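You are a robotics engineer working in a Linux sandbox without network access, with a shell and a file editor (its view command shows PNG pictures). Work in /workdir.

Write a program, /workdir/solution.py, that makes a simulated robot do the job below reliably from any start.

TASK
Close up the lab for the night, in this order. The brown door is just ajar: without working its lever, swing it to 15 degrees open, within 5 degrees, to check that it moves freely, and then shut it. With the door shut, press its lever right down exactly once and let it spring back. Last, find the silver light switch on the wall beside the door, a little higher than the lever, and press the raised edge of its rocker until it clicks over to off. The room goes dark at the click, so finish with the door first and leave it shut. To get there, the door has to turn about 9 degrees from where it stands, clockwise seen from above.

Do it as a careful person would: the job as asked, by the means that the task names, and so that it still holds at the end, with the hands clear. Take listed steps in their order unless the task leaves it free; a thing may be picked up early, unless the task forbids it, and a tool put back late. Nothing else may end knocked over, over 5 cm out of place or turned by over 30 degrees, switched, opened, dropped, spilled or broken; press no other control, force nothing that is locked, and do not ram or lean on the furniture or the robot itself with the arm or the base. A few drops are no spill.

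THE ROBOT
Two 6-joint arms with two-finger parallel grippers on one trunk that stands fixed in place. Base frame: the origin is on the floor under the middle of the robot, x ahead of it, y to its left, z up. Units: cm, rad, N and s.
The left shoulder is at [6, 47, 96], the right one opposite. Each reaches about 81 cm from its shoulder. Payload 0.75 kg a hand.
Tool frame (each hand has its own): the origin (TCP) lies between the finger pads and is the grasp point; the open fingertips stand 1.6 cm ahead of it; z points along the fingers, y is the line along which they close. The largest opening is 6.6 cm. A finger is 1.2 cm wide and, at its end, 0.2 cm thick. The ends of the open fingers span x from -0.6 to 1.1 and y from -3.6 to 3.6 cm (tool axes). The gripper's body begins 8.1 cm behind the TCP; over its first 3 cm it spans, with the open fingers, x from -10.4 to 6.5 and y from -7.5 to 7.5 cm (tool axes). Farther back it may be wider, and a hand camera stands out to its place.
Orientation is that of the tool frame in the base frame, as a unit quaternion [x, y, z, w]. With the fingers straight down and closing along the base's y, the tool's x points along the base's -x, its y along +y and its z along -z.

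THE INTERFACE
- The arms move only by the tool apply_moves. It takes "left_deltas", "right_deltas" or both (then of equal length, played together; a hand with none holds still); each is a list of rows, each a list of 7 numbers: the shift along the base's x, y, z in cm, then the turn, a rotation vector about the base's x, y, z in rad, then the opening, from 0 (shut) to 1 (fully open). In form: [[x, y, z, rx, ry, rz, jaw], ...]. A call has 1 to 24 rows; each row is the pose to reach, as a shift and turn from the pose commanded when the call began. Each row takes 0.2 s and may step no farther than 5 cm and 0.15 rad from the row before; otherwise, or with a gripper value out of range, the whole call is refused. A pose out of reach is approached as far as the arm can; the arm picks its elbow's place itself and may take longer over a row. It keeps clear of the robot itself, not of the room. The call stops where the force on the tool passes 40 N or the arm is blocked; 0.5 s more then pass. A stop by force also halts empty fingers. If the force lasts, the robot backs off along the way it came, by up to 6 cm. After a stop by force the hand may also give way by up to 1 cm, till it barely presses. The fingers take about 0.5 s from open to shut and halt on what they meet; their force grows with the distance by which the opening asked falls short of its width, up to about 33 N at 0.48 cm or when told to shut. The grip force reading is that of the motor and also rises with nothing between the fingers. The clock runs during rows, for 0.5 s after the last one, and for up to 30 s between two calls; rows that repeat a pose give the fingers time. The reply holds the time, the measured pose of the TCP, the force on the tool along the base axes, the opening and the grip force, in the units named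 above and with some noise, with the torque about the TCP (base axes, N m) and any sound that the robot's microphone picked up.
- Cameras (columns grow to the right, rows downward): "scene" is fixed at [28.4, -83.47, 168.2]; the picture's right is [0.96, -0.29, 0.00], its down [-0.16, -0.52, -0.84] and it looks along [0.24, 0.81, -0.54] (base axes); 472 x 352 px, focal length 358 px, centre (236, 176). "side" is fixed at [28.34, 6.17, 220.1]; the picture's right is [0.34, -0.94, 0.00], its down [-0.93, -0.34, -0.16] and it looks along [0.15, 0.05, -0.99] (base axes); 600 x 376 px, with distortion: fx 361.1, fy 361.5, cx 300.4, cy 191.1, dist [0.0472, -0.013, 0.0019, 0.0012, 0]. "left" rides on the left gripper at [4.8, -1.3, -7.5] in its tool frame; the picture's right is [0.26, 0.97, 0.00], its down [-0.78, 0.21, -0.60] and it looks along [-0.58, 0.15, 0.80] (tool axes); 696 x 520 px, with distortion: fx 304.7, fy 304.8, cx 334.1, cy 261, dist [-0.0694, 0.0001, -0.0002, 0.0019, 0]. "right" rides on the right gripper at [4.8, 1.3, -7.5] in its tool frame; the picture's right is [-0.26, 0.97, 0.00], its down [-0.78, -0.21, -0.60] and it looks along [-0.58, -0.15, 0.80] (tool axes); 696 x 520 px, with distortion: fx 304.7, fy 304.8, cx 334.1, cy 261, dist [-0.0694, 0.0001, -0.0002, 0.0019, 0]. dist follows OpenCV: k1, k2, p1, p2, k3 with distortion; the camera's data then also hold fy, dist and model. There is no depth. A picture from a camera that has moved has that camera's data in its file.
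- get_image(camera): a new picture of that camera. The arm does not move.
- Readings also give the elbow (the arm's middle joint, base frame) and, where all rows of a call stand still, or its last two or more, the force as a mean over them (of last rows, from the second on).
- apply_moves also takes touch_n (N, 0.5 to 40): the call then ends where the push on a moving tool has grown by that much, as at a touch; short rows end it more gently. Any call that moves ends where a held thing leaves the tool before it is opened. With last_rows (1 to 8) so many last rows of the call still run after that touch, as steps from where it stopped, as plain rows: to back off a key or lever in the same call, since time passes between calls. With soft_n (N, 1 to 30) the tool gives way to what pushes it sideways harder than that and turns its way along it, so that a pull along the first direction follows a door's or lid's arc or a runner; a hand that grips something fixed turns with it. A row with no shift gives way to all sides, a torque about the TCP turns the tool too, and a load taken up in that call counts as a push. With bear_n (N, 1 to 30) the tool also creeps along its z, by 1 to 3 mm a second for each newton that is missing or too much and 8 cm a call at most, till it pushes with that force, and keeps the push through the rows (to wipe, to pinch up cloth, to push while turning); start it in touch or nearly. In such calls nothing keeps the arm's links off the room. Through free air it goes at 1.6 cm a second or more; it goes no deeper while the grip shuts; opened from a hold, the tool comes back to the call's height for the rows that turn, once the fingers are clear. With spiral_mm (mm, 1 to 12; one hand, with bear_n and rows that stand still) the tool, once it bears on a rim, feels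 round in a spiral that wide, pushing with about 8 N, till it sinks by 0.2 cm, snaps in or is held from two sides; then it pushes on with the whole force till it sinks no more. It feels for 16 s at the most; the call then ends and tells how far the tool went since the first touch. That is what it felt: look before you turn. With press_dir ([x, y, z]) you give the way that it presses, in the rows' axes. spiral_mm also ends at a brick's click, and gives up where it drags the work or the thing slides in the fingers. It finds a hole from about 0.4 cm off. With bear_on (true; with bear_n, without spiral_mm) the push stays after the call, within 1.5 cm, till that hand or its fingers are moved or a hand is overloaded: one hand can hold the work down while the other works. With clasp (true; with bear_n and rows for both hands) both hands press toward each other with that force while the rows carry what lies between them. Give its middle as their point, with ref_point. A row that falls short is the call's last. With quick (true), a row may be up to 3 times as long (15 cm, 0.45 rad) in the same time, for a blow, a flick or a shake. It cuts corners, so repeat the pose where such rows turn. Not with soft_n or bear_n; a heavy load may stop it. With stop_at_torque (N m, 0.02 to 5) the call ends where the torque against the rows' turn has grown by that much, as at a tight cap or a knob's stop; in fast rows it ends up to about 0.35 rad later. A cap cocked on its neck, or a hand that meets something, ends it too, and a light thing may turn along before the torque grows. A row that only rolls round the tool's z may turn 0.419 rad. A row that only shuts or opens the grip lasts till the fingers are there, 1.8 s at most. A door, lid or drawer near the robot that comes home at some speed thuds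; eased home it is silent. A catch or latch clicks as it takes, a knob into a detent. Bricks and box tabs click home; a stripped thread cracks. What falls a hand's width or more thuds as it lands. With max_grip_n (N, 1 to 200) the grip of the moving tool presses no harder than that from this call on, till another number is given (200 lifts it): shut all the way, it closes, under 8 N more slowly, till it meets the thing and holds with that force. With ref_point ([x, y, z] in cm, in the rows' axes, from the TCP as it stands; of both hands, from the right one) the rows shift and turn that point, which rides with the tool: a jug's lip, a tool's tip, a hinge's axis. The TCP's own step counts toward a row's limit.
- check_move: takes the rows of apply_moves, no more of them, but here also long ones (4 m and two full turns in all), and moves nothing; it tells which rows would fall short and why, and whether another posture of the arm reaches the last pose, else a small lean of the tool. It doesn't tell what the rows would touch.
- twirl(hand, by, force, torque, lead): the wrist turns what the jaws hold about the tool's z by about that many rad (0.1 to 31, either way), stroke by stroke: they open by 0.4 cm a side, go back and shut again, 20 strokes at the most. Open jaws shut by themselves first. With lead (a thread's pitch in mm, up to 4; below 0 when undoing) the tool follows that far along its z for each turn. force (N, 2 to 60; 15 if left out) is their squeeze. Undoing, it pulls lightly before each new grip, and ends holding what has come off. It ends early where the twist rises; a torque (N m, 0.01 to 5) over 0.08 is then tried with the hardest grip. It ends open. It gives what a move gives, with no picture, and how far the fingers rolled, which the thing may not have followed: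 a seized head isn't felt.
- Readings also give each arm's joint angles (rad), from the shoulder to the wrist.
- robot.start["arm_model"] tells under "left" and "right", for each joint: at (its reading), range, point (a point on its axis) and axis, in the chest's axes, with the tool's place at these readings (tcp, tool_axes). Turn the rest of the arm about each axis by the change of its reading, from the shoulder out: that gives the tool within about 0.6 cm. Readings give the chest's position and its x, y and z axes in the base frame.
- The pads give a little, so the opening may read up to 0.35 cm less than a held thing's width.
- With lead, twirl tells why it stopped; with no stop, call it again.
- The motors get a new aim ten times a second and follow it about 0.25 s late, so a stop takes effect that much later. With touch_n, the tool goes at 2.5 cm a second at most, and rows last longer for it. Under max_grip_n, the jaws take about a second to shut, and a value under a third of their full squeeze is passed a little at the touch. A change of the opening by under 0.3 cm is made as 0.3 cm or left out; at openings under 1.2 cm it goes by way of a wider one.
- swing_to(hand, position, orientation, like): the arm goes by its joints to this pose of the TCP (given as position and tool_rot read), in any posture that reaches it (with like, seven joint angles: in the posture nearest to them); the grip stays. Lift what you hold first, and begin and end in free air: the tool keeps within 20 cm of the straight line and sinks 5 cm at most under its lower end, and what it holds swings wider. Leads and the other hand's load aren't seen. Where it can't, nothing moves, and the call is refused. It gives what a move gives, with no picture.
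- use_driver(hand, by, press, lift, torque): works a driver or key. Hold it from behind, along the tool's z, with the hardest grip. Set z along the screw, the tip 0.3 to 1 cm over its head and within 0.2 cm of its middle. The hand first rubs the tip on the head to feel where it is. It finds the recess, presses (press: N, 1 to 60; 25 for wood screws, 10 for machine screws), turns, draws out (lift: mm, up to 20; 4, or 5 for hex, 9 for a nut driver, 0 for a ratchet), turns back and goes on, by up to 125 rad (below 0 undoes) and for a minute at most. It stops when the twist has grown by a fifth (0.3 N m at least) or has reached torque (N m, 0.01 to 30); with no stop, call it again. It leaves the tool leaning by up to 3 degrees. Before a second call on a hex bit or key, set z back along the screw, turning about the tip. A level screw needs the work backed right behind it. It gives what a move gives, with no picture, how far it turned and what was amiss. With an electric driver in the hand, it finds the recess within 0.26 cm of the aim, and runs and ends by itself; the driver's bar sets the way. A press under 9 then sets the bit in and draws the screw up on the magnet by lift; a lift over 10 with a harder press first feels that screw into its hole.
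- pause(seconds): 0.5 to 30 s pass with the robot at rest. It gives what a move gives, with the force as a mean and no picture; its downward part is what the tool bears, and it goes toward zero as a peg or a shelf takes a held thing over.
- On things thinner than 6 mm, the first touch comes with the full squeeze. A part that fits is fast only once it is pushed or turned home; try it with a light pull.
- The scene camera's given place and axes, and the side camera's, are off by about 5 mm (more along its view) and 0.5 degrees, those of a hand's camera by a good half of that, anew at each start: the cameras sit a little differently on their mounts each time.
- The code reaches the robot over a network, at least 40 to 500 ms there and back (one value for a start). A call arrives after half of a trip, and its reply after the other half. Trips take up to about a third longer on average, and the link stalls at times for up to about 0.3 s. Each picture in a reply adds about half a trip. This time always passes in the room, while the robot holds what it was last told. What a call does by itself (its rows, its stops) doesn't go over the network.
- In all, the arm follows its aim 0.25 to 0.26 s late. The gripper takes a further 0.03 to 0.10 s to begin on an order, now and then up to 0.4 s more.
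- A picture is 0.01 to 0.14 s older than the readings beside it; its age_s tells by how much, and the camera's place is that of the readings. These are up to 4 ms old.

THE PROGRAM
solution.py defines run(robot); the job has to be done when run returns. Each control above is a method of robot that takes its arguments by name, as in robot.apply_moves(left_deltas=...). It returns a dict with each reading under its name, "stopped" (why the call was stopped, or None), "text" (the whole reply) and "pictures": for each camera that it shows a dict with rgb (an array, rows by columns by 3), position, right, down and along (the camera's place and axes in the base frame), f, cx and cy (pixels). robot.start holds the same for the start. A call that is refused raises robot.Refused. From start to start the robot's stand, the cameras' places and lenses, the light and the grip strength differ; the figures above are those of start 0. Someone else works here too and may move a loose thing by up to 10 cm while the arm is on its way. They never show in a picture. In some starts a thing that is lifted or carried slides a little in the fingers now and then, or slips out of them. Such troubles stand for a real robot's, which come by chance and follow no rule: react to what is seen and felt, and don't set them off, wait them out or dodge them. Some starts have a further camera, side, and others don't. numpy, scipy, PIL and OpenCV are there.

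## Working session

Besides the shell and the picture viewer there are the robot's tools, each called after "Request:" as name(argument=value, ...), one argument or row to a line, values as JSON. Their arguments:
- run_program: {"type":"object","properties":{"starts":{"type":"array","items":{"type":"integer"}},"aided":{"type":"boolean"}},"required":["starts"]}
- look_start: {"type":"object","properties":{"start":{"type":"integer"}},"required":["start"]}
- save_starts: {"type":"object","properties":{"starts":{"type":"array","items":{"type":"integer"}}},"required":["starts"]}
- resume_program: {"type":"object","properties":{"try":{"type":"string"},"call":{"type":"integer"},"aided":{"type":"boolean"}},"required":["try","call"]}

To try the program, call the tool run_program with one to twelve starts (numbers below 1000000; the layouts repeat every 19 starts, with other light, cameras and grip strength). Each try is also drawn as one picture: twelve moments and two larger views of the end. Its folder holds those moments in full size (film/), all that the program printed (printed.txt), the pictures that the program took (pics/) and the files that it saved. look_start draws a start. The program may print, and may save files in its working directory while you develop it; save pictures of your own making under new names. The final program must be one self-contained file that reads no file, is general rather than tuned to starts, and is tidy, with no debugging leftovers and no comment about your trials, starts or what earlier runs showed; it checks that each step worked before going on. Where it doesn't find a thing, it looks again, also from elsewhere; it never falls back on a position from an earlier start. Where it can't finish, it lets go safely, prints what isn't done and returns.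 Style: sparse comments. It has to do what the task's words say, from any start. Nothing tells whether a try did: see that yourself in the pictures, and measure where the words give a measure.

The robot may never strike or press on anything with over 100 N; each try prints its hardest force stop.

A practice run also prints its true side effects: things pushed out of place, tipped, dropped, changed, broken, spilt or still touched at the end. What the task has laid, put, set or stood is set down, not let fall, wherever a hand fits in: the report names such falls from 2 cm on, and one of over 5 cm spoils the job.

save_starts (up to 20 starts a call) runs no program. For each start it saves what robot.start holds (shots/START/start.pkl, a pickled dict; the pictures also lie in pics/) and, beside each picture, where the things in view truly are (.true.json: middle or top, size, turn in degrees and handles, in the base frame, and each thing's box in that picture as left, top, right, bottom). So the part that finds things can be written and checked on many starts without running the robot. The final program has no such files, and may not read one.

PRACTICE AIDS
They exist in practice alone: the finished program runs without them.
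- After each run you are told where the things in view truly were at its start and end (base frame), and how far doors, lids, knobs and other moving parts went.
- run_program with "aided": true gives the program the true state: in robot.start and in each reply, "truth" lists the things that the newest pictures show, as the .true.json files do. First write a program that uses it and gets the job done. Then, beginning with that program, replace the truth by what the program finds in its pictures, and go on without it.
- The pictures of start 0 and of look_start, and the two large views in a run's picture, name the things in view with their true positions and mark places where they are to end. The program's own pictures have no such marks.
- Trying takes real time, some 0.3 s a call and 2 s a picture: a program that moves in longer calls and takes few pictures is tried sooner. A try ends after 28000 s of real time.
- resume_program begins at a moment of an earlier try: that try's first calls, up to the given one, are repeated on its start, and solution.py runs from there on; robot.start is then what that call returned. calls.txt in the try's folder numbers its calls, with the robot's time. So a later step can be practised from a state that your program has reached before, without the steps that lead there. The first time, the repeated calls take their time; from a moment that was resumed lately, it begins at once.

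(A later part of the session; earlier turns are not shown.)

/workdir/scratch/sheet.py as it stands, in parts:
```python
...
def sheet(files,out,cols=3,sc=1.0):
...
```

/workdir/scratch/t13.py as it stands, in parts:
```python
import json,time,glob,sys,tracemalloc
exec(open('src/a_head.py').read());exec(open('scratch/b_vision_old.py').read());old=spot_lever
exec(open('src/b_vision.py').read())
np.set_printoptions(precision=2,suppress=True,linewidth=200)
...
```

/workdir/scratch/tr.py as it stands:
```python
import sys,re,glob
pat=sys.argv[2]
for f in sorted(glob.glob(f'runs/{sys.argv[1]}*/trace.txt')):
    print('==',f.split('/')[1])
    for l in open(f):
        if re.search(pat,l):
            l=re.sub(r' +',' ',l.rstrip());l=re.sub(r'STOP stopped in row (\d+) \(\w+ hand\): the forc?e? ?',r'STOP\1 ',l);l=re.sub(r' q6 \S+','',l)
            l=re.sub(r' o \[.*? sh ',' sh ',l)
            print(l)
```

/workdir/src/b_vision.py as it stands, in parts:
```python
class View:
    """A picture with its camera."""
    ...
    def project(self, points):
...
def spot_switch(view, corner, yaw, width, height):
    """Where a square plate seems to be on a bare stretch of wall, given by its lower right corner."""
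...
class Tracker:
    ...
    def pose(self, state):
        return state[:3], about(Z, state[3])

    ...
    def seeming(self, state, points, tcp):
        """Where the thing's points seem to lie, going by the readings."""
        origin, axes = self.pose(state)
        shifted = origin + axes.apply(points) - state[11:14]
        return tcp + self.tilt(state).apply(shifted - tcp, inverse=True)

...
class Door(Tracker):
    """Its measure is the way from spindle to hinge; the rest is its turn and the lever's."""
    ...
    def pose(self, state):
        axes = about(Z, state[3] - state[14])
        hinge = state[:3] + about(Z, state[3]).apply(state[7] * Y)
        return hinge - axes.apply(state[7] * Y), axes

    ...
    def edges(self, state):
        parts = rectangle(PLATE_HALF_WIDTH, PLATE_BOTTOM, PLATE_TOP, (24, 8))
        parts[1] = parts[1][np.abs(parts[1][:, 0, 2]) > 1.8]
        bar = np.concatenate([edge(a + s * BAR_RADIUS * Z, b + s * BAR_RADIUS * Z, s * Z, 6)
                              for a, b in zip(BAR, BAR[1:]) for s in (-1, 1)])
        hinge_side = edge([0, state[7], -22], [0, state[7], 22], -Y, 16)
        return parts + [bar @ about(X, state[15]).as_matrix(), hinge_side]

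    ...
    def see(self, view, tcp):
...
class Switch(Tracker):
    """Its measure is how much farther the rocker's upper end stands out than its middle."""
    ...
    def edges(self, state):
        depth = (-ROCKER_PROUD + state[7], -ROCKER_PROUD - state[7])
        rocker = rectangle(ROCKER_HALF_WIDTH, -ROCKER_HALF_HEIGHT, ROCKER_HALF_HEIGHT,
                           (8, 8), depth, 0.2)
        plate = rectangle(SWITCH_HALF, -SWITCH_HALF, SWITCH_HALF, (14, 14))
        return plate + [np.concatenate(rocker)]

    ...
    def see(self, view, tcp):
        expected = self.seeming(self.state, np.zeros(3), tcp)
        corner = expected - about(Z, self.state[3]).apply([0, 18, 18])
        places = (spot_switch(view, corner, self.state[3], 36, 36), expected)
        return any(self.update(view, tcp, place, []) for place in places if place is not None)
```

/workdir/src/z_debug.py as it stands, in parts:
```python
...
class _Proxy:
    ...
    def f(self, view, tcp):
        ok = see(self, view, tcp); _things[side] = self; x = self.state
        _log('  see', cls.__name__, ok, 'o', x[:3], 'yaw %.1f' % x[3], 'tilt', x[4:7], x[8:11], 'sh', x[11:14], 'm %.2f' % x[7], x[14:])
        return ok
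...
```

Request:
run_program(
  starts=[101,1000,1001,1002,1003,1004,1005,1006,1007,1008,1009,1010],
)

```text
start 101: the program ran to its end; ended at 124 s after 68 calls; force stops 1, the hardest at 40 N; side effects: none; picture: runs/017_start101/film.png
truly, at the start (base frame, cm): door middle [73.1, -15.0, 99.9], turned to 6.0 degrees (shut 0.0, open 100.0); door lever middle [70.1, -43.7, 102.1], turned to -0.0 degrees (shut 0.0, open 40.0); light switch rocker middle [73.4, 50.0, 119.3], turned to 7.0 degrees (shut -7.0, open 7.0)
truly, at the end (base frame, cm): door middle [77.2, -15.0, 99.9], turned to -0.0 degrees (shut 0.0, open 100.0); door lever middle [77.2, -43.9, 102.1], turned to -0.0 degrees (shut 0.0, open 40.0); light switch rocker middle [73.4, 50.0, 119.3], turned to -7.0 degrees (shut -7.0, open 7.0)
truly, parts that move: door turns from 0 (shut) to 100 (open) degrees: 6 at the start, -0 to 14.8 on the way, -0 at the end; door lever turns from 0 (shut) to 40 (open) degrees: -0 at the start, -0 to 40 on the way, -0 at the end; light switch rocker turns from -7 (shut) to 7 (open) degrees: 7 at the start, -7 to 7 on the way, -7 at the end
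Done.

start 1000: the program ran to its end; ended at 125 s after 70 calls; force stops 2, the hardest at 40 N; side effects: none; picture: runs/017_start1000/film.png
truly, at the start (base frame, cm): door middle [73.1, -20.0, 99.9], turned to 6.0 degrees (shut 0.0, open 100.0); door lever middle [70.1, -48.7, 102.1], turned to -0.0 degrees (shut 0.0, open 40.0); light switch rocker middle [73.4, 45.0, 119.3], turned to 7.0 degrees (shut -7.0, open 7.0)
truly, at the end (base frame, cm): door middle [77.2, -20.0, 99.9], turned to -0.0 degrees (shut 0.0, open 100.0); door lever middle [77.2, -48.9, 102.1], turned to -0.0 degrees (shut 0.0, open 40.0); light switch rocker middle [73.4, 45.0, 119.3], turned to -7.0 degrees (shut -7.0, open 7.0)
truly, parts that move: door turns from 0 (shut) to 100 (open) degrees: 6 at the start, -0 to 14.2 on the way, -0 at the end; door lever turns from 0 (shut) to 40 (open) degrees: -0 at the start, -0 to 40 on the way, -0 at the end; light switch rocker turns from -7 (shut) to 7 (open) degrees: 7 at the start, -7 to 7 on the way, -7 at the end
Done.

start 1001: the program ran to its end; ended at 126 s after 71 calls; force stops 2, the hardest at 40 N; side effects: none; picture: runs/017_start1001/film.png
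truly, at the start (base frame, cm): door middle [73.1, -20.0, 99.9], turned to 6.0 degrees (shut 0.0, open 100.0); door lever middle [70.1, -48.7, 102.1], turned to -0.0 degrees (shut 0.0, open 40.0); light switch rocker middle [73.4, 45.0, 119.3], turned to 7.0 degrees (shut -7.0, open 7.0)
truly, at the end (base frame, cm): door middle [77.2, -20.0, 99.9], turned to 0.0 degrees (shut 0.0, open 100.0); door lever middle [77.2, -48.9, 102.1], turned to -0.0 degrees (shut 0.0, open 40.0); light switch rocker middle [73.4, 45.0, 119.3], turned to -7.0 degrees (shut -7.0, open 7.0)
truly, parts that move: door turns from 0 (shut) to 100 (open) degrees: 6 at the start, -0 to 14.8 on the way, 0 at the end; door lever turns from 0 (shut) to 40 (open) degrees: -0 at the start, -0 to 40 on the way, -0 at the end; light switch rocker turns from -7 (shut) to 7 (open) degrees: 7 at the start, -7 to 7 on the way, -7 at the end
Done.

start 1002: the program ran to its end; ended at 118 s after 68 calls; force stops 1, the hardest at 40 N; side effects: none; picture: runs/017_start1002/film.png
truly, at the start (base frame, cm): door middle [73.1, -20.0, 99.9], turned to 6.0 degrees (shut 0.0, open 100.0); door lever middle [70.1, -48.7, 102.1], turned to -0.0 degrees (shut 0.0, open 40.0); light switch rocker middle [73.4, 45.0, 119.3], turned to 7.0 degrees (shut -7.0, open 7.0)
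truly, at the end (base frame, cm): door middle [77.2, -20.0, 99.9], turned to 0.0 degrees (shut 0.0, open 100.0); door lever middle [77.2, -48.9, 102.1], turned to -0.0 degrees (shut 0.0, open 40.0); light switch rocker middle [73.4, 45.0, 119.3], turned to -7.0 degrees (shut -7.0, open 7.0)
truly, parts that move: door turns from 0 (shut) to 100 (open) degrees: 6 at the start, -0 to 14.4 on the way, 0 at the end; door lever turns from 0 (shut) to 40 (open) degrees: -0 at the start, -0 to 40 on the way, -0 at the end; light switch rocker turns from -7 (shut) to 7 (open) degrees: 7 at the start, -7 to 7 on the way, -7 at the end
Done.

start 1003: the program ran to its end; ended at 110 s after 67 calls; force stops 1, the hardest at 40 N; side effects: none; picture: runs/017_start1003/film.png
truly, at the start (base frame, cm): door middle [73.1, -20.0, 99.9], turned to 6.0 degrees (shut 0.0, open 100.0); door lever middle [70.1, -48.7, 102.1], turned to -0.0 degrees (shut 0.0, open 40.0); light switch rocker middle [73.4, 45.0, 119.3], turned to 7.0 degrees (shut -7.0, open 7.0)
truly, at the end (base frame, cm): door middle [77.2, -20.0, 99.9], turned to -0.0 degrees (shut 0.0, open 100.0); door lever middle [77.2, -48.9, 102.1], turned to -0.0 degrees (shut 0.0, open 40.0); light switch rocker middle [73.4, 45.0, 119.3], turned to -7.0 degrees (shut -7.0, open 7.0)
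truly, parts that move: door turns from 0 (shut) to 100 (open) degrees: 6 at the start, -0 to 14.7 on the way, -0 at the end; door lever turns from 0 (shut) to 40 (open) degrees: -0 at the start, -0 to 40 on the way, -0 at the end; light switch rocker turns from -7 (shut) to 7 (open) degrees: 7 at the start, -7 to 7 on the way, -7 at the end
Done.

start 1004: the program ran to its end; ended at 109 s after 67 calls; force stops 1, the hardest at 40 N; side effects: none; picture: runs/017_start1004/film.png
truly, at the start (base frame, cm): door middle [73.1, -20.0, 99.9], turned to 6.0 degrees (shut 0.0, open 100.0); door lever middle [70.1, -48.7, 102.1], turned to -0.0 degrees (shut 0.0, open 40.0); light switch rocker middle [73.4, 45.0, 119.3], turned to 7.0 degrees (shut -7.0, open 7.0)
truly, at the end (base frame, cm): door middle [77.2, -20.0, 99.9], turned to -0.0 degrees (shut 0.0, open 100.0); door lever middle [77.2, -48.9, 102.1], turned to -0.0 degrees (shut 0.0, open 40.0); light switch rocker middle [73.4, 45.0, 119.3], turned to -7.0 degrees (shut -7.0, open 7.0)
truly, parts that move: door turns from 0 (shut) to 100 (open) degrees: 6 at the start, -0 to 14.8 on the way, -0 at the end; door lever turns from 0 (shut) to 40 (open) degrees: -0 at the start, -0 to 40 on the way, -0 at the end; light switch rocker turns from -7 (shut) to 7 (open) degrees: 7 at the start, -7 to 7 on the way, -7 at the end
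Done.

start 1005: the program ran to its end; ended at 130 s after 67 calls; force stops 1, the hardest at 40 N; side effects: none; picture: runs/017_start1005/film.png
truly, at the start (base frame, cm): door middle [73.1, -20.0, 99.9], turned to 6.0 degrees (shut 0.0, open 100.0); door lever middle [70.1, -48.7, 102.1], turned to -0.0 degrees (shut 0.0, open 40.0); light switch rocker middle [73.4, 45.0, 119.3], turned to 7.0 degrees (shut -7.0, open 7.0)
truly, at the end (base frame, cm): door middle [77.2, -20.0, 99.9], turned to 0.0 degrees (shut 0.0, open 100.0); door lever middle [77.2, -48.9, 102.1], turned to -0.0 degrees (shut 0.0, open 40.0); light switch rocker middle [73.4, 45.0, 119.3], turned to -7.0 degrees (shut -7.0, open 7.0)
truly, parts that move: door turns from 0 (shut) to 100 (open) degrees: 6 at the start, 0 to 14.3 on the way, 0 at the end; door lever turns from 0 (shut) to 40 (open) degrees: -0 at the start, -0 to 40 on the way, -0 at the end; light switch rocker turns from -7 (shut) to 7 (open) degrees: 7 at the start, -7 to 7 on the way, -7 at the end
Done.

start 1006: the program ran to its end; ended at 117 s after 68 calls; force stops 1, the hardest at 40 N; side effects: none; picture: runs/017_start1006/film.png
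truly, at the start (base frame, cm): door middle [73.1, -20.0, 99.9], turned to 6.0 degrees (shut 0.0, open 100.0); door lever middle [70.1, -48.7, 102.1], turned to -0.0 degrees (shut 0.0, open 40.0); light switch rocker middle [73.4, 45.0, 119.3], turned to 7.0 degrees (shut -7.0, open 7.0)
truly, at the end (base frame, cm): door middle [77.2, -20.0, 99.9], turned to -0.0 degrees (shut 0.0, open 100.0); door lever middle [77.2, -48.9, 102.1], turned to -0.0 degrees (shut 0.0, open 40.0); light switch rocker middle [73.4, 45.0, 119.3], turned to -7.0 degrees (shut -7.0, open 7.0)
truly, parts that move: door turns from 0 (shut) to 100 (open) degrees: 6 at the start, 0 to 14.9 on the way, -0 at the end; door lever turns from 0 (shut) to 40 (open) degrees: -0 at the start, -0 to 40 on the way, -0 at the end; light switch rocker turns from -7 (shut) to 7 (open) degrees: 7 at the start, -7 to 7 on the way, -7 at the end
Done.

start 1007: the program ran to its end; ended at 122 s after 68 calls; force stops 1, the hardest at 40 N; side effects: none; picture: runs/017_start1007/film.png
truly, at the start (base frame, cm): door middle [73.1, -15.0, 99.9], turned to 6.0 degrees (shut 0.0, open 100.0); door lever middle [70.1, -43.7, 102.1], turned to -0.0 degrees (shut 0.0, open 40.0); light switch rocker middle [73.4, 50.0, 119.3], turned to 7.0 degrees (shut -7.0, open 7.0)
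truly, at the end (base frame, cm): door middle [77.2, -15.0, 99.9], turned to 0.0 degrees (shut 0.0, open 100.0); door lever middle [77.2, -43.9, 102.1], turned to -0.0 degrees (shut 0.0, open 40.0); light switch rocker middle [73.4, 50.0, 119.3], turned to -7.0 degrees (shut -7.0, open 7.0)
truly, parts that move: door turns from 0 (shut) to 100 (open) degrees: 6 at the start, 0 to 14.6 on the way, 0 at the end; door lever turns from 0 (shut) to 40 (open) degrees: -0 at the start, -0 to 40 on the way, -0 at the end; light switch rocker turns from -7 (shut) to 7 (open) degrees: 7 at the start, -7 to 7 on the way, -7 at the end
Done.

start 1008: the program ran to its end; ended at 108 s after 67 calls; force stops 2, the hardest at 40 N; side effects: none; picture: runs/017_start1008/film.png
truly, at the start (base frame, cm): door middle [73.1, -25.0, 99.9], turned to 6.0 degrees (shut 0.0, open 100.0); door lever middle [70.1, -53.7, 102.1], turned to -0.0 degrees (shut 0.0, open 40.0); light switch rocker middle [73.4, 40.0, 119.3], turned to 7.0 degrees (shut -7.0, open 7.0)
truly, at the end (base frame, cm): door middle [77.2, -25.0, 99.9], turned to -0.0 degrees (shut 0.0, open 100.0); door lever middle [77.2, -53.9, 102.1], turned to -0.0 degrees (shut 0.0, open 40.0); light switch rocker middle [73.4, 40.0, 119.3], turned to -7.0 degrees (shut -7.0, open 7.0)
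truly, parts that move: door turns from 0 (shut) to 100 (open) degrees: 6 at the start, -0 to 14.5 on the way, -0 at the end; door lever turns from 0 (shut) to 40 (open) degrees: -0 at the start, -0 to 40 on the way, -0 at the end; light switch rocker turns from -7 (shut) to 7 (open) degrees: 7 at the start, -7 to 7 on the way, -7 at the end
Done.

start 1009: the program ran to its end; ended at 108 s after 62 calls; force stops 1, the hardest at 40 N; side effects: none; picture: runs/017_start1009/film.png
truly, at the start (base frame, cm): door middle [73.1, -20.0, 99.9], turned to 6.0 degrees (shut 0.0, open 100.0); door lever middle [70.1, -48.7, 102.1], turned to -0.0 degrees (shut 0.0, open 40.0); light switch rocker middle [73.4, 45.0, 119.3], turned to 7.0 degrees (shut -7.0, open 7.0)
truly, at the end (base frame, cm): door middle [77.2, -20.0, 99.9], turned to 0.0 degrees (shut 0.0, open 100.0); door lever middle [77.2, -48.9, 102.1], turned to -0.0 degrees (shut 0.0, open 40.0); light switch rocker middle [73.4, 45.0, 119.3], turned to 7.0 degrees (shut -7.0, open 7.0)
truly, parts that move: door turns from 0 (shut) to 100 (open) degrees: 6 at the start, 0 to 14.6 on the way, 0 at the end; door lever turns from 0 (shut) to 40 (open) degrees: -0 at the start, -0 to 40 on the way, -0 at the end; light switch rocker turns from -7 (shut) to 7 (open) degrees: 7 at the start, 7 to 7 on the way, 7 at the end
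Stopped, as lost sight of the switch. Not done: switch the light off.

start 1010: the program ran to its end; ended at 110 s after 68 calls; force stops 1, the hardest at 40 N; side effects: none; picture: runs/017_start1010/film.png
truly, at the start (base frame, cm): door middle [73.1, -15.0, 99.9], turned to 6.0 degrees (shut 0.0, open 100.0); door lever middle [70.1, -43.7, 102.1], turned to -0.0 degrees (shut 0.0, open 40.0); light switch rocker middle [73.4, 50.0, 119.3], turned to 7.0 degrees (shut -7.0, open 7.0)
truly, at the end (base frame, cm): door middle [77.2, -15.0, 99.9], turned to -0.0 degrees (shut 0.0, open 100.0); door lever middle [77.2, -43.9, 102.1], turned to -0.0 degrees (shut 0.0, open 40.0); light switch rocker middle [73.4, 50.0, 119.3], turned to -7.0 degrees (shut -7.0, open 7.0)
truly, parts that move: door turns from 0 (shut) to 100 (open) degrees: 6 at the start, 0 to 14.2 on the way, -0 at the end; door lever turns from 0 (shut) to 40 (open) degrees: -0 at the start, -0 to 40 on the way, -0 at the end; light switch rocker turns from -7 (shut) to 7 (open) degrees: 7 at the start, -7 to 7 on the way, -7 at the end
Done.
```

```bash
cd /workdir && tail -22 runs/017_start1009/trace.txt | cut -c1-260; ls runs/017_start1009/pics | grep png; python scratch/tr.py 017 'False' | cut -c1-200; cat scratch/sheet.py; cat scratch/t9.py
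```

```text
40 press_lever:473 t77.6 p [ 69.29 -45.    94.02] loc [-5.22  7.81 -8.74] F [-13.   3.  13.] w 6.6 q6 -0.909   
41 press_lever:473 t78.9 p [ 69.36 -44.85  93.78] loc [-5.14  7.96 -8.98] F [-13.   3.  15.] w 6.6 q6 -0.93   
42 press_lever:481 t81.4 p [ 69.36 -44.79  98.14] loc [-5.14  8.02 -4.62] F [-1.  3. -7.] w 6.6 q6 -0.737   
43 press_lever:481 t83.1 p [ 69.47 -45.54 101.46] loc [-5.06  7.26 -1.3 ] F [ -2.  -0. -10.] w 6.6 q6 -0.628  thud 
44 press_lever:481 t84.0 p [ 69.57 -45.53 102.28] loc [-4.95  7.27 -0.48] F [  0.   0. -11.] w 6.6 q6 -0.606   
45 press_lever:482 t85.8 p [ 62.93 -45.8  103.48] loc [-11.6    7.21   0.72] F [18.  2. -6.] w 6.6 q6 -0.714   
46 press_lever:483 t87.3 p [ 59.72 -53.08 103.  ] loc [-15.04   0.03   0.24] F [16. -1. -6.] w 6.6 q6 -0.845   
  see Door True o [ 67.3  -52.46 102.69] yaw -4.5 tilt [0.75 1.93 1.54] [-0.22  0.14  0.16] sh [-0.03 -0.01 -0.02] m 67.62 [-6.31 -0.41]
48 withdraw:358 t91.6 p [ 41.91 -53.25 104.31] loc [-32.86   0.41   1.59] F [14. -3. -5.] w 6.6 q6 -1.0   
49 face_forward:349 t95.3 p [ 42.31  46.94 106.98] loc  F [12. -2.  1.] w 6.6 q6 -0.616   
51 find_switch:499 t97.4 p [ 41.89  38.21 111.65] loc  F [-8.  6.  0.] w 6.6 q6 -0.948   
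  see Switch True o [ 71.29  48.03 112.03] yaw -6.1 tilt [3.6  3.8  6.73] [0.06 0.06 0.11] sh [-0.01 -0.01  0.  ] m 0.50 []
53 switch_off:514 t100.1 p [ 50.47  49.85 106.37] loc [-20.91  -0.42  -5.66] F [-10.  -4.   4.] w 6.6 q6 -1.253   
  see Switch False o [ 71.29  48.03 112.03] yaw -6.1 tilt [3.6  3.8  6.73] [0.06 0.06 0.11] sh [-0.01 -0.01  0.  ] m 0.50 []
55 switch_off:514 t102.0 p [ 47.76  48.81 104.37] loc [-23.49  -1.75  -7.66] F [11.  3. -9.] w 6.6 q6 -1.337   
  see Switch False o [ 71.29  48.03 112.03] yaw -6.1 tilt [3.6  3.8  6.73] [0.06 0.06 0.11] sh [-0.01 -0.01  0.  ] m 0.50 []
57 switch_off:514 t103.8 p [ 44.63  52.83 108.18] loc [-27.03   1.92  -3.85] F [ 8.  4. -8.] w 6.6 q6 -1.292   
  see Switch False o [ 71.29  48.03 112.03] yaw -6.1 tilt [3.6  3.8  6.73] [0.06 0.06 0.11] sh [-0.01 -0.01  0.  ] m 0.50 []
59 switch_off:514 t105.8 p [ 40.9   47.4  104.03] loc [-30.16  -3.88  -8.  ] F [3. 1. 8.] w 6.6 q6 -1.475   
  see Switch False o [ 71.29  48.03 112.03] yaw -6.1 tilt [3.6  3.8  6.73] [0.06 0.06 0.11] sh [-0.01 -0.01  0.  ] m 0.50 []
61 withdraw:358 t107.2 p [ 41.62 -53.23 104.32] loc [-33.15   0.44   1.6 ] F [ 6. -1. -5.] w 6.6 q6 -1.004   
62 withdraw:358 t108.1 p [ 40.81  47.34 103.91] loc [-30.24  -3.95  -8.12] F [2. 3. 8.] w 6.6 q6 -1.478   
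000_left.png
000_right.png
000_scene.png
000_side.png
004_right.png
006_right.png
009_right.png
011_right.png
022_right.png
035_right.png
060_right.png
064_scene.png
066_left.png
068_left.png
071_left.png
073_left.png
075_left.png
== 017_start1000
== 017_start1001
== 017_start1002
== 017_start1003
== 017_start1004
== 017_start1005
== 017_start1006
== 017_start1007
== 017_start1008
== 017_start1009
 see Switch False sh [-0.01 -0.01 0. ] m 0.50 []
 see Switch False sh [-0.01 -0.01 0. ] m 0.50 []
 see Switch False sh [-0.01 -0.01 0. ] m 0.50 []
 see Switch False sh [-0.01 -0.01 0. ] m 0.50 []
== 017_start101
== 017_start1010
import sys,glob,cv2,numpy as np,os
def sheet(files,out,cols=3,sc=1.0):
    ims=[]
    for f in files:
        im=cv2.imread(f)
        im=cv2.resize(im,(int(696*sc),int(520*sc)),interpolation=cv2.INTER_AREA)
        cv2.putText(im,(f.split('/')[-3][:14]+' ' if f.count('/')>2 else '')+os.path.basename(f)[:-4],(5,16),0,0.5,(0,255,255),1)
        ims.append(im)
    while len(ims)%cols: ims.append(ims[0]*0)
    cv2.imwrite(out,np.vstack([np.hstack(ims[i:i+cols]) for i in range(0,len(ims),cols)]))
if __name__=='__main__':
    sheet(sys.argv[3:],'scratch/sheet.png',int(sys.argv[1]),float(sys.argv[2]))
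import pickle,time,json,sys,glob
sys.path.insert(0,'scratch')
from t6 import *
ims=[]
for s in (1,3,5,8,9,11,13,15):
    L=pickle.load(open(f'runs/012_start{s}/log.pkl','rb'))
    st=L[0][1];T={t['name']:t for t in st['truth']};P=np.array(T['light switch rocker']['pivot'])
    S=Switch(P+[1,1.5,-1],0)
    for tag,r in L[1:]:
        if 'left_position' in r: tcp=np.array(r['left_position'])
        elif tag in('l1','l2','l3'):
            t=time.time();pic=r['pictures']['left']
            ok=S.see(View(pic),tcp)
            x=S.state
            print(s,tag,ok,'o',x[:3]-P,'yaw %.1f'%(x[3]),'tilt',x[4:7],x[8:11],'sh',x[11:14],'lean %.2f'%x[7],np.array(S.quality))
            im=draw(S,pic,tcp,ok)
            c=View(pic).project(S.seeming(x,np.zeros(3),tcp));h=int(2000/(np.linalg.norm(pic['position']-P)))
            ims.append(cv2.resize(cv2.getRectSubPix(im,(2*h,2*h),tuple(map(float,c))),(400,400),interpolation=cv2.INTER_CUBIC))
k=int(sys.argv[1]) if len(sys.argv)>1 else 0
ims=ims[k:k+12]
cv2.imwrite('scratch/sheet.png',np.vstack([np.hstack(ims[i:i+4]) for i in range(0,12,4)]))
```

```bash
cd /workdir && P=runs/017_start1009/pics; python scratch/sheet.py 2 1 $P/064_scene.png $P/066_left.png $P/068_left.png $P/075_left.png
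```

```text
(no output)
```

View /workdir/scratch/sheet.png

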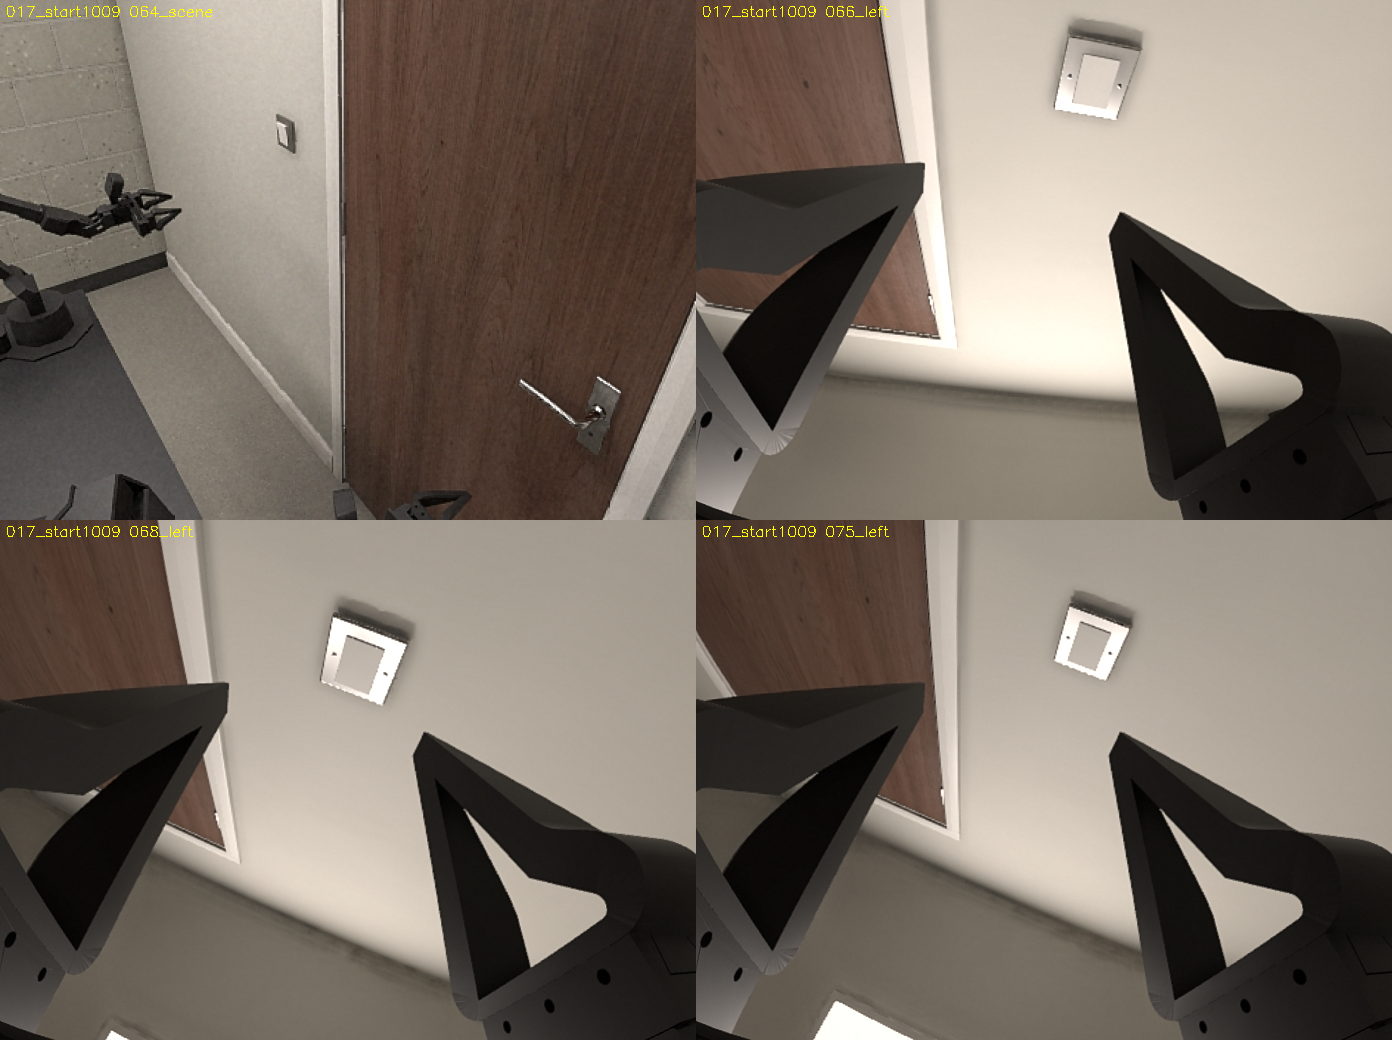

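```bash
cd /workdir && cat > scratch/rp.py <<'E'
import json,glob,re,sys,os,time
exec(open('src/a_head.py').read());exec(open('src/b_vision.py').read())
np.set_printoptions(precision=2,suppress=True,linewidth=200)
def load(f):
    d=json.load(open(f[:-4]+'.json'));d['rgb']=cv2.imread(f)[...,::-1].copy();return d
def tcp_of(pic,side):
    s=-1 if side=='left' else 1
    cam=np.array([[-s*0.26,0.97,0],[-0.78,-s*0.21,-0.6],[-0.58,-s*0.15,0.8]])
    u,_,vt=np.linalg.svd(cam);cam=u@vt
    R=np.array([pic[k] for k in('right','down','along')]).T@cam
    return np.array(pic['position'])-R@[4.8,s*1.3,-7.5]
def door_of(run):
    l=[l for l in open(run+'/trace.txt') if 'see Door True' in l][-1]
    n=[float(x) for x in re.findall(r'-?\d+\.?\d*',l)]
    d=Door(np.zeros(3));d.state=np.array(n[:4]+n[4:7]+[n[13]]+n[7:13]+n[14:16]);return d
def draw(T,pic,tcp,state=None,size=400,span=7):
    x=T.state if state is None else state
    v=View(pic);c=v.project(T.seeming(x,np.zeros(3),tcp))
    h=max(20,int(span*305/np.linalg.norm(pic['position']-T.seeming(x,np.zeros(3),tcp))));k=size/(2*h)
    M=np.array([[k,0,size/2-k*c[0]],[0,k,size/2-k*c[1]]])
    im=cv2.warpAffine(pic['rgb'][...,::-1].copy(),M,(size,size),flags=cv2.INTER_CUBIC)
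    for p in v.project(T.seeming(x,np.concatenate(T.edges(x))[:,0],tcp)):
        q=M@np.r_[p,1];cv2.circle(im,(int(q[0]),int(q[1])),1,(0,0,255),-1)
    return im
def save(ims,cols=4):
    ims=list(ims)
    while len(ims)%cols: ims.append(ims[0]*0)
    cv2.imwrite('scratch/sheet.png',np.vstack([np.hstack(ims[i:i+cols]) for i in range(0,len(ims),cols)]))
def lefts(run):
    return [load(f) for f in sorted(glob.glob(run+'/pics/*_left.png'))[1:]]
def first(run,pic):
    door=door_of(run);spindle,axes=door.pose(door.state);yaw=door.state[3]-door.turn
    return spot_switch(View(pic),spindle+axes.apply([-1.5,door.radius,-5]),yaw,70,50),yaw
E
cat > scratch/t14.py <<'E'
exec(open('scratch/rp.py').read())
run='runs/017_start1009';L=lefts(run);ims=[]
m,yaw=first(run,L[0]);print(m,yaw)
S=Switch(m,yaw)
for p in L[:4]:
    tcp=tcp_of(p,'left')
    if p is L[0]: ims.append(draw(S,p,tcp))
    ok=S.see(View(p),tcp);print(ok,tcp,S.state);ims.append(draw(S,p,tcp))
for p in L[1:4]:
    tcp=tcp_of(p,'left');m,yaw=first(run,p);S=Switch(m,yaw);print('fresh',m,S.see(View(p),tcp),S.state);ims.append(draw(S,p,tcp))
save(ims)
E
python scratch/t14.py; python scratch/tr.py 01[67] 'see Switch' >/dev/null; grep -h -m4 'see Switch' runs/01[67]*/trace.txt | cut -c1-150
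```

```text
[ 70.18  44.14 112.94] 1.8099999999999996
True [ 41.97  38.16 111.68] [ 74.07  47.14 114.1   -1.37   4.39   1.6    3.96   0.13   0.07   0.02   0.06  -0.04  -0.01  -0.  ]
True [ 50.56  49.83 106.3 ] [ 74.82  47.35 117.49   2.6    5.62  -3.51   2.28   0.71   0.29   0.01  -1.36  -0.24  -0.4   -0.22]
True [ 47.79  48.74 104.42] [ 75.01  47.47 117.65   3.45   5.75  -3.66   1.81   0.83   0.09  -0.05  -0.89  -0.11  -0.24  -0.08]
True [ 44.69  52.83 108.13] [ 75.14  47.04 117.7    2.36   5.79  -3.45   0.26   0.84   0.24   0.41  -1.28  -0.03  -0.36  -0.2 ]
fresh [ 70.04  48.64 112.44] True [ 74.65  46.24 113.     4.93   6.61   3.99  -3.11   1.54   0.1    0.06  -0.05  -0.05   0.01  -0.  ]
fresh [ 70.04  48.64 112.19] True [ 74.82  46.24 112.06   5.02   6.02   4.73  -2.76   1.45   0.09   0.07  -0.04  -0.05   0.01   0.  ]
fresh [ 70.01  49.64 113.69] True [ 71.74  45.68 114.32   7.99   8.68  -0.61  -5.17   1.76   0.14  -0.01  -0.08  -0.02   0.01  -0.  ]
  see Switch True o [ 73.86  43.4  117.74] yaw -0.8 tilt [-0.79  0.32  0.78] [-0.01  0.    0.01] sh [-0. -0. -0.] m 0.20 [] [1. 1. 1. 1. 1.]
  see Switch True o [ 73.86  43.92 118.12] yaw 0.2 tilt [-0.88 -0.28  1.56] [-0.03  0.   -0.08] sh [-0.04 -0.02 -0.04] m 0.27 [] [1. 1. 1. 1. 1.]
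  see Switch True o [ 73.91  44.13 118.19] yaw 0.6 tilt [-0.95 -0.34  1.96] [-0.06  0.06 -0.04] sh [-0.04 -0.02 -0.05] m 0.30 [] [1. 1. 1. 1. 1.]
  see Switch True o [ 73.94  44.15 118.25] yaw 0.7 tilt [-1.01 -0.35  1.97] [-0.12  0.11 -0.04] sh [-0.06 -0.01 -0.09] m 0.32 [] [1. 1. 1. 1. 1.]
  see Switch True o [ 72.95  43.7  118.9 ] yaw -0.1 tilt [-1.18  2.1   0.53] [-0.02  0.03  0.01] sh [ 0.01 -0.    0.  ] m 0.19 [] [1. 1. 1. 1. 1.]
  see Switch True o [ 73.07  44.16 119.02] yaw 0.1 tilt [-1.4   2.06  1.27] [-0.03  0.06 -0.01] sh [-0.04 -0.01 -0.04] m 0.26 [] [1. 1. 1. 1. 1.]
  see Switch True o [ 73.11  44.31 119.09] yaw 0.2 tilt [-1.55  2.07  1.54] [-0.1   0.11 -0.02] sh [-0.04 -0.01 -0.06] m 0.29 [] [1. 1. 1. 1. 1.]
  see Switch True o [ 73.13  44.31 119.15] yaw 0.2 tilt [-1.62  2.04  1.53] [-0.12  0.12 -0.02] sh [-0.03 -0.   -0.1 ] m 0.31 [] [1. 1. 1. 1. 1.]
  see Switch True o [ 73.73  46.02 118.07] yaw 0.5 tilt [ 0.83  0.91 -0.75] [ 0.01  0.01 -0.01] sh [0.01 0.   0.  ] m 0.11 [] [1. 1. 1. 1. 1.]
  see Switch True o [ 73.8   45.86 118.33] yaw 0.1 tilt [ 1.02  0.72 -0.94] [0.08 0.13 0.05] sh [-0.04  0.01 -0.06] m 0.19 [] [1. 1. 1. 1. 1.]
  see Switch True o [ 73.79  45.68 118.61] yaw -0.3 tilt [ 1.1   0.32 -1.27] [0.07 0.09 0.06] sh [-0.06  0.02 -0.11] m 0.26 [] [1. 1. 1. 1. 1.]
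  see Switch True o [ 73.82  45.61 118.69] yaw -0.6 tilt [ 1.15  0.28 -1.43] [0.12 0.16 0.09] sh [-0.06  0.02 -0.12] m 0.29 [] [1. 1. 1. 1. 1.]
  see Switch True o [ 73.77  44.25 118.61] yaw -0.7 tilt [-1.87  1.87  0.87] [-0.03  0.03  0.01] sh [-0.01 -0.   -0.  ] m 0.19 [] [1. 1. 1. 1. 1.]
  see Switch True o [ 73.72  44.29 119.12] yaw -0.8 tilt [-1.91  1.24  0.96] [0.02 0.14 0.03] sh [-0.03  0.01 -0.08] m 0.24 [] [1. 1. 1. 1. 1.]
  see Switch True o [ 73.74  44.34 119.29] yaw -0.6 tilt [-1.95  1.07  1.05] [-0.05  0.14 -0.03] sh [-0.04 -0.   -0.1 ] m 0.28 [] [1. 1. 1. 1. 1.]
  see Switch True o [ 73.77  44.37 119.38] yaw -0.3 tilt [-1.98  1.01  1.1 ] [-0.1   0.12 -0.09] sh [-0.08 -0.01 -0.13] m 0.29 [] [1. 1. 1. 1. 1.]
  see Switch True o [ 74.62  45.52 116.95] yaw 0.2 tilt [-3.42  2.    0.42] [-0.05  0.03  0.01] sh [-0.03 -0.   -0.  ] m 0.17 [] [1.  1.  0.9 1.  1. ]
  see Switch True o [ 74.46  45.24 118.27] yaw 0.2 tilt [-3.34 -0.06 -0.07] [0.01 0.1  0.02] sh [-0.07  0.02 -0.1 ] m 0.22 [] [1. 1. 1. 1. 1.]
  see Switch True o [ 74.49  45.11 118.41] yaw -0.2 tilt [-3.4  -0.15 -0.3 ] [-0.04  0.15  0.05] sh [-0.04  0.02 -0.09] m 0.26 [] [1. 1. 1. 1. 1.]
  see Switch True o [ 74.53  45.15 118.5 ] yaw -0.0 tilt [-3.39 -0.2  -0.21] [ 0.    0.15 -0.02] sh [-0.09 -0.01 -0.13] m 0.29 [] [1.  0.9 1.  1.  1. 
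  see Switch True o [ 74.43  38.24 118.58] yaw -0.6 tilt [-1.89  0.69  0.72] [-0.03  0.01  0.01] sh [-0.02 -0.   -0.  ] m 0.15 [] [1.  1.  1.  1.  0.9
  see Switch True o [ 74.5   38.82 118.84] yaw -0.1 tilt [-2.14  0.36  1.6 ] [-0.06  0.03 -0.03] sh [-0.03 -0.01 -0.03] m 0.23 [] [1. 1. 1. 1. 1.]
  see Switch True o [ 74.49  38.98 118.94] yaw 0.2 tilt [-2.25  0.26  1.89] [-0.11  0.09 -0.06] sh [-0.01 -0.02 -0.06] m 0.25 [] [1. 1. 1. 1. 1.]
  see Switch True o [ 74.49  38.99 119.05] yaw 0.3 tilt [-2.33  0.04  1.9 ] [-0.15 -0.01 -0.05] sh [-0.04 -0.   -0.1 ] m 0.28 [] [1. 1. 1. 1. 1.]
  see Switch True o [ 73.97  40.43 118.48] yaw -2.1 tilt [-4.75  1.38  1.5 ] [-0.07  0.02  0.02] sh [-0.01 -0.   -0.  ] m 0.19 [] [1.  1.  1.  1.  0.9
  see Switch True o [ 73.93  41.17 119.09] yaw -2.0 tilt [-5.16  0.58  2.64] [-0.03  0.16  0.  ] sh [-0.01 -0.02 -0.08] m 0.23 [] [1. 1. 1. 1. 1.]
  see Switch True o [ 73.97  41.95 119.13] yaw -0.3 tilt [-5.49  0.48  4.04] [-0.32  0.05 -0.28] sh [ 0.   -0.11 -0.01] m 0.26 [] [1. 1. 1. 1. 1.]
  see Switch True o [ 74.01  42.22 119.17] yaw 0.6 tilt [-5.7   0.44  4.57] [-0.41  0.05 -0.24] sh [-0.05 -0.09 -0.03] m 0.29 [] [1.  0.9 1.  1.  1. ]
  see Switch True o [ 74.1   43.69 117.51] yaw -2.0 tilt [-1.13  2.77  1.92] [-0.02  0.04  0.03] sh [-0.01 -0.    0.  ] m 0.04 []
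  see Switch True o [ 74.26  44.01 118.31] yaw -0.6 tilt [-0.97  1.16  2.09] [ 0.05 -0.28 -0.23] sh [-0.14 -0.08  0.01] m 0.17 []
  see Switch True o [ 74.25  44.14 118.63] yaw 0.3 tilt [-0.95  0.51  2.27] [-0.05 -0.1  -0.17] sh [-0.08 -0.03 -0.08] m 0.24 []
  see Switch True o [ 74.28  44.18 118.77] yaw 0.5 tilt [-0.98  0.29  2.31] [-0.09  0.02 -0.1 ] sh [-0.08 -0.02 -0.12] m 0.28 []
  see Switch True o [ 73.45  43.06 118.07] yaw -1.7 tilt [-0.85  1.9   1.14] [-0.01  0.03  0.02] sh [ 0.01 -0.    0.  ] m 0.14 []
  see Switch True o [ 73.46  43.74 118.57] yaw -0.6 tilt [-0.96  1.1   2.22] [-0.    0.02 -0.08] sh [-0.04 -0.02 -0.05] m 0.22 []
  see Switch True o [ 73.49  43.96 118.72] yaw 0.1 tilt [-1.08  0.98  2.62] [-0.14  0.14 -0.11] sh [-0.04 -0.02 -0.09] m 0.26 []
  see Switch True o [ 73.51  43.98 118.82] yaw 0.4 tilt [-1.14  0.89  2.65] [-0.17  0.13 -0.12] sh [-0.05 -0.01 -0.12] m 0.30 []
  see Switch True o [ 74.15  45.65 117.57] yaw -0.1 tilt [-2.6  -1.07 -0.39] [-0.04 -0.02 -0.01] sh [ 0.03 -0.   -0.  ] m 1.03 []
  see Switch True o [ 74.03  44.86 117.94] yaw -1.3 tilt [-2.99 -1.5  -1.6 ] [-0.19 -0.02  0.11] sh [-0.05  0.07 -0.05] m 1.11 []
  see Switch True o [ 74.07  44.88 118.09] yaw -1.4 tilt [-3.14 -1.73 -1.58] [-0.12 -0.06  0.  ] sh [-0.07  0.01 -0.06] m 1.18 []
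  see Switch True o [ 74.15  44.96 118.14] yaw -1.3 tilt [-3.21 -1.73 -1.39] [-0.09 -0.01 -0.01] sh [-0.11 -0.02 -0.08] m 1.23 []
  see Switch True o [ 74.27  42.62 116.58] yaw -1.1 tilt [-3.79  0.09  0.97] [-0.06  0.    0.02] sh [-0.01 -0.   -0.  ] m 0.18 []
  see Switch True o [ 74.19  43.01 117.38] yaw -0.5 tilt [-3.98 -1.18  1.56] [-0.05  0.03 -0.02] sh [-0.06 -0.   -0.07] m 0.22 []
  see Switch True o [ 74.23  43.36 117.51] yaw 0.3 tilt [-4.17 -1.26  2.2 ] [-0.19  0.17 -0.11] sh [-0.03 -0.04 -0.09] m 0.26 []
  see Switch True o [ 74.25  43.47 117.6 ] yaw 0.5 tilt [-4.32 -1.38  2.42] [-0.24  0.09 -0.07] sh [-0.05 -0.04 -0.1 ] m 0.30 []
  see Switch True o [ 72.51  44.08 119.92] yaw 0.6 tilt [-0.24  3.48  1.3 ] [-0.    0.05  0.02] sh [-0.02 -0.    0.  ] m 0.17 []
  see Switch True o [ 72.74  43.17 119.75] yaw -1.2 tilt [-0.35  3.8  -0.18] [-0.08 -0.01  0.15] sh [-0.02  0.05  0.01] m 0.22 []
  see Switch True o [ 72.75  43.47 119.84] yaw -1.1 tilt [-0.63  3.71  0.38] [-0.15  0.08 -0.  ] sh [-0.03 -0.03 -0.05] m 0.27 []
  see Switch True o [ 72.78  43.61 119.9 ] yaw -0.7 tilt [-0.69  3.62  0.69] [-0.1   0.03 -0.09] sh [-0.06 -0.05 -0.07] m 0.30 []
  see Switch True o [ 73.56  44.87 117.18] yaw -0.7 tilt [-3.72  1.62  1.31] [-0.06  0.03  0.02] sh [-0.02 -0.   -0.  ] m 0.14 []
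  see Switch True o [ 73.68  44.79 118.07] yaw 0.5 tilt [-3.49  0.23  0.87] [ 0.    0.   -0.18] sh [-0.1  -0.05 -0.07] m 0.22 []
  see Switch True o [ 73.74  44.69 118.26] yaw 0.5 tilt [-3.41 -0.01  0.63] [ 0.04  0.06 -0.02] sh [-0.09 -0.   -0.09] m 0.27 []
  see Switch True o [ 73.78  44.61 118.4 ] yaw 0.4 tilt [-3.39 -0.2   0.43] [0.01 0.07 0.03] sh [-0.1   0.02 -0.15] m 0.30 []
  see Switch True o [ 72.85  43.42 119.11] yaw -0.8 tilt [-1.58  2.82  0.62] [-0.02  0.04  0.01] sh [ 0.02 -0.    0.01] m 0.11 []
  see Switch True o [ 72.9   43.47 119.35] yaw -0.7 tilt [-1.66  2.5   0.71] [-0.03  0.02 -0.  ] sh [-0.04  0.   -0.03] m 0.18 []
  see Switch True o [ 72.93  43.62 119.54] yaw -0.3 tilt [-1.71  2.27  0.99] [-0.05  0.13 -0.04] sh [-0.05 -0.01 -0.1 ] m 0.25 []
  see Switch True o [ 72.94  43.7  119.64] yaw -0.0 tilt [-1.76  2.16  1.16] [-0.09  0.12 -0.05] sh [-0.04 -0.03 -0.12] m 0.27 []
  see Switch True o [ 73.47  48.61 118.63] yaw -0.4 tilt [-1.38  1.1   0.07] [-0.02  0.02  0.  ] sh [ 0. -0.  0.] m 0.17 []
  see Switch True o [ 73.5   49.07 118.95] yaw -0.0 tilt [-1.6   0.74  0.8 ] [-0.05  0.09 -0.03] sh [-0.04 -0.01 -0.06] m 0.22 []
  see Switch True o [ 73.54  49.27 119.09] yaw 0.1 tilt [-1.79  0.62  1.16] [-0.14  0.13 -0.02] sh [-0.05 -0.02 -0.09] m 0.27 []
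  see Switch True o [ 73.58  49.3  119.19] yaw 0.2 tilt [-1.87  0.55  1.19] [-0.13  0.13 -0.01] sh [-0.08 -0.01 -0.14] m 0.30 []
  see Switch True o [ 72.9   40.78 118.37] yaw 1.2 tilt [-1.44  1.8  -0.76] [-0.02  0.03 -0.01] sh [0. 0. 0.] m 0.12 []
  see Switch True o [ 73.01  40.79 118.59] yaw 0.7 tilt [-1.44  1.61 -0.71] [0.03 0.05 0.06] sh [-0.06  0.   -0.05] m 0.20 []
  see Switch True o [ 73.08  40.49 118.78] yaw 0.1 tilt [-1.36  1.45 -1.3 ] [0.04 0.16 0.07] sh [-0.08  0.03 -0.12] m 0.26 []
  see Switch True o [ 73.11  40.47 118.87] yaw -0.1 tilt [-1.36  1.42 -1.33] [0.06 0.16 0.1 ] sh [-0.07  0.   -0.13] m 0.29 []
  see Switch True o [ 71.29  48.03 112.03] yaw -6.1 tilt [3.6  3.8  6.73] [0.06 0.06 0.11] sh [-0.01 -0.01  0.  ] m 0.50 []
  see Switch False o [ 71.29  48.03 112.03] yaw -6.1 tilt [3.6  3.8  6.73] [0.06 0.06 0.11] sh [-0.01 -0.01  0.  ] m 0.50 []
  see Switch False o [ 71.29  48.03 112.03] yaw -6.1 tilt [3.6  3.8  6.73] [0.06 0.06 0.11] sh [-0.01 -0.01  0.  ] m 0.50 []
  see Switch False o [ 71.29  48.03 112.03] yaw -6.1 tilt [3.6  3.8  6.73] [0.06 0.06 0.11] sh [-0.01 -0.01  0.  ] m 0.50 []
  see Switch True o [ 72.76  50.42 118.77] yaw 0.4 tilt [0.66 3.4  0.86] [0.01 0.05 0.01] sh [-0.02 -0.    0.  ] m 0.07 []
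  see Switch True o [ 72.89  49.78 119.18] yaw -0.1 tilt [ 0.96  2.87 -0.23] [0.05 0.06 0.03] sh [-0.04  0.01 -0.05] m 0.19 []
  see Switch True o [ 72.91  49.91 119.4 ] yaw -0.1 tilt [0.91 2.57 0.01] [-0.01  0.1   0.  ] sh [-0.06 -0.02 -0.1 ] m 0.26 []
  see Switch True o [ 72.93  49.94 119.51] yaw -0.2 tilt [0.9  2.44 0.1 ] [0.03 0.09 0.06] sh [-0.07 -0.02 -0.12] m 0.30 []
  see Switch True o [ 73.51  52.78 118.48] yaw 1.5 tilt [ 2.6   1.59 -0.17] [ 0.04  0.02 -0.  ] sh [-0.01  0.   -0.  ] m 0.16 []
  see Switch True o [ 73.57  52.12 118.95] yaw 1.1 tilt [ 2.85  0.96 -1.27] [0.01 0.08 0.02] sh [-0.04  0.01 -0.07] m 0.21 []
  see Switch True o [ 73.62  51.75 119.05] yaw 0.4 tilt [ 3.    0.94 -1.95] [0.11 0.18 0.11] sh [-0.03  0.04 -0.08] m 0.25 []
  see Switch True o [ 73.64  51.67 119.16] yaw -0.1 tilt [ 3.06  0.79 -2.11] [0.16 0.09 0.14] sh [-0.06  0.02 -0.12] m 0.29 []
```

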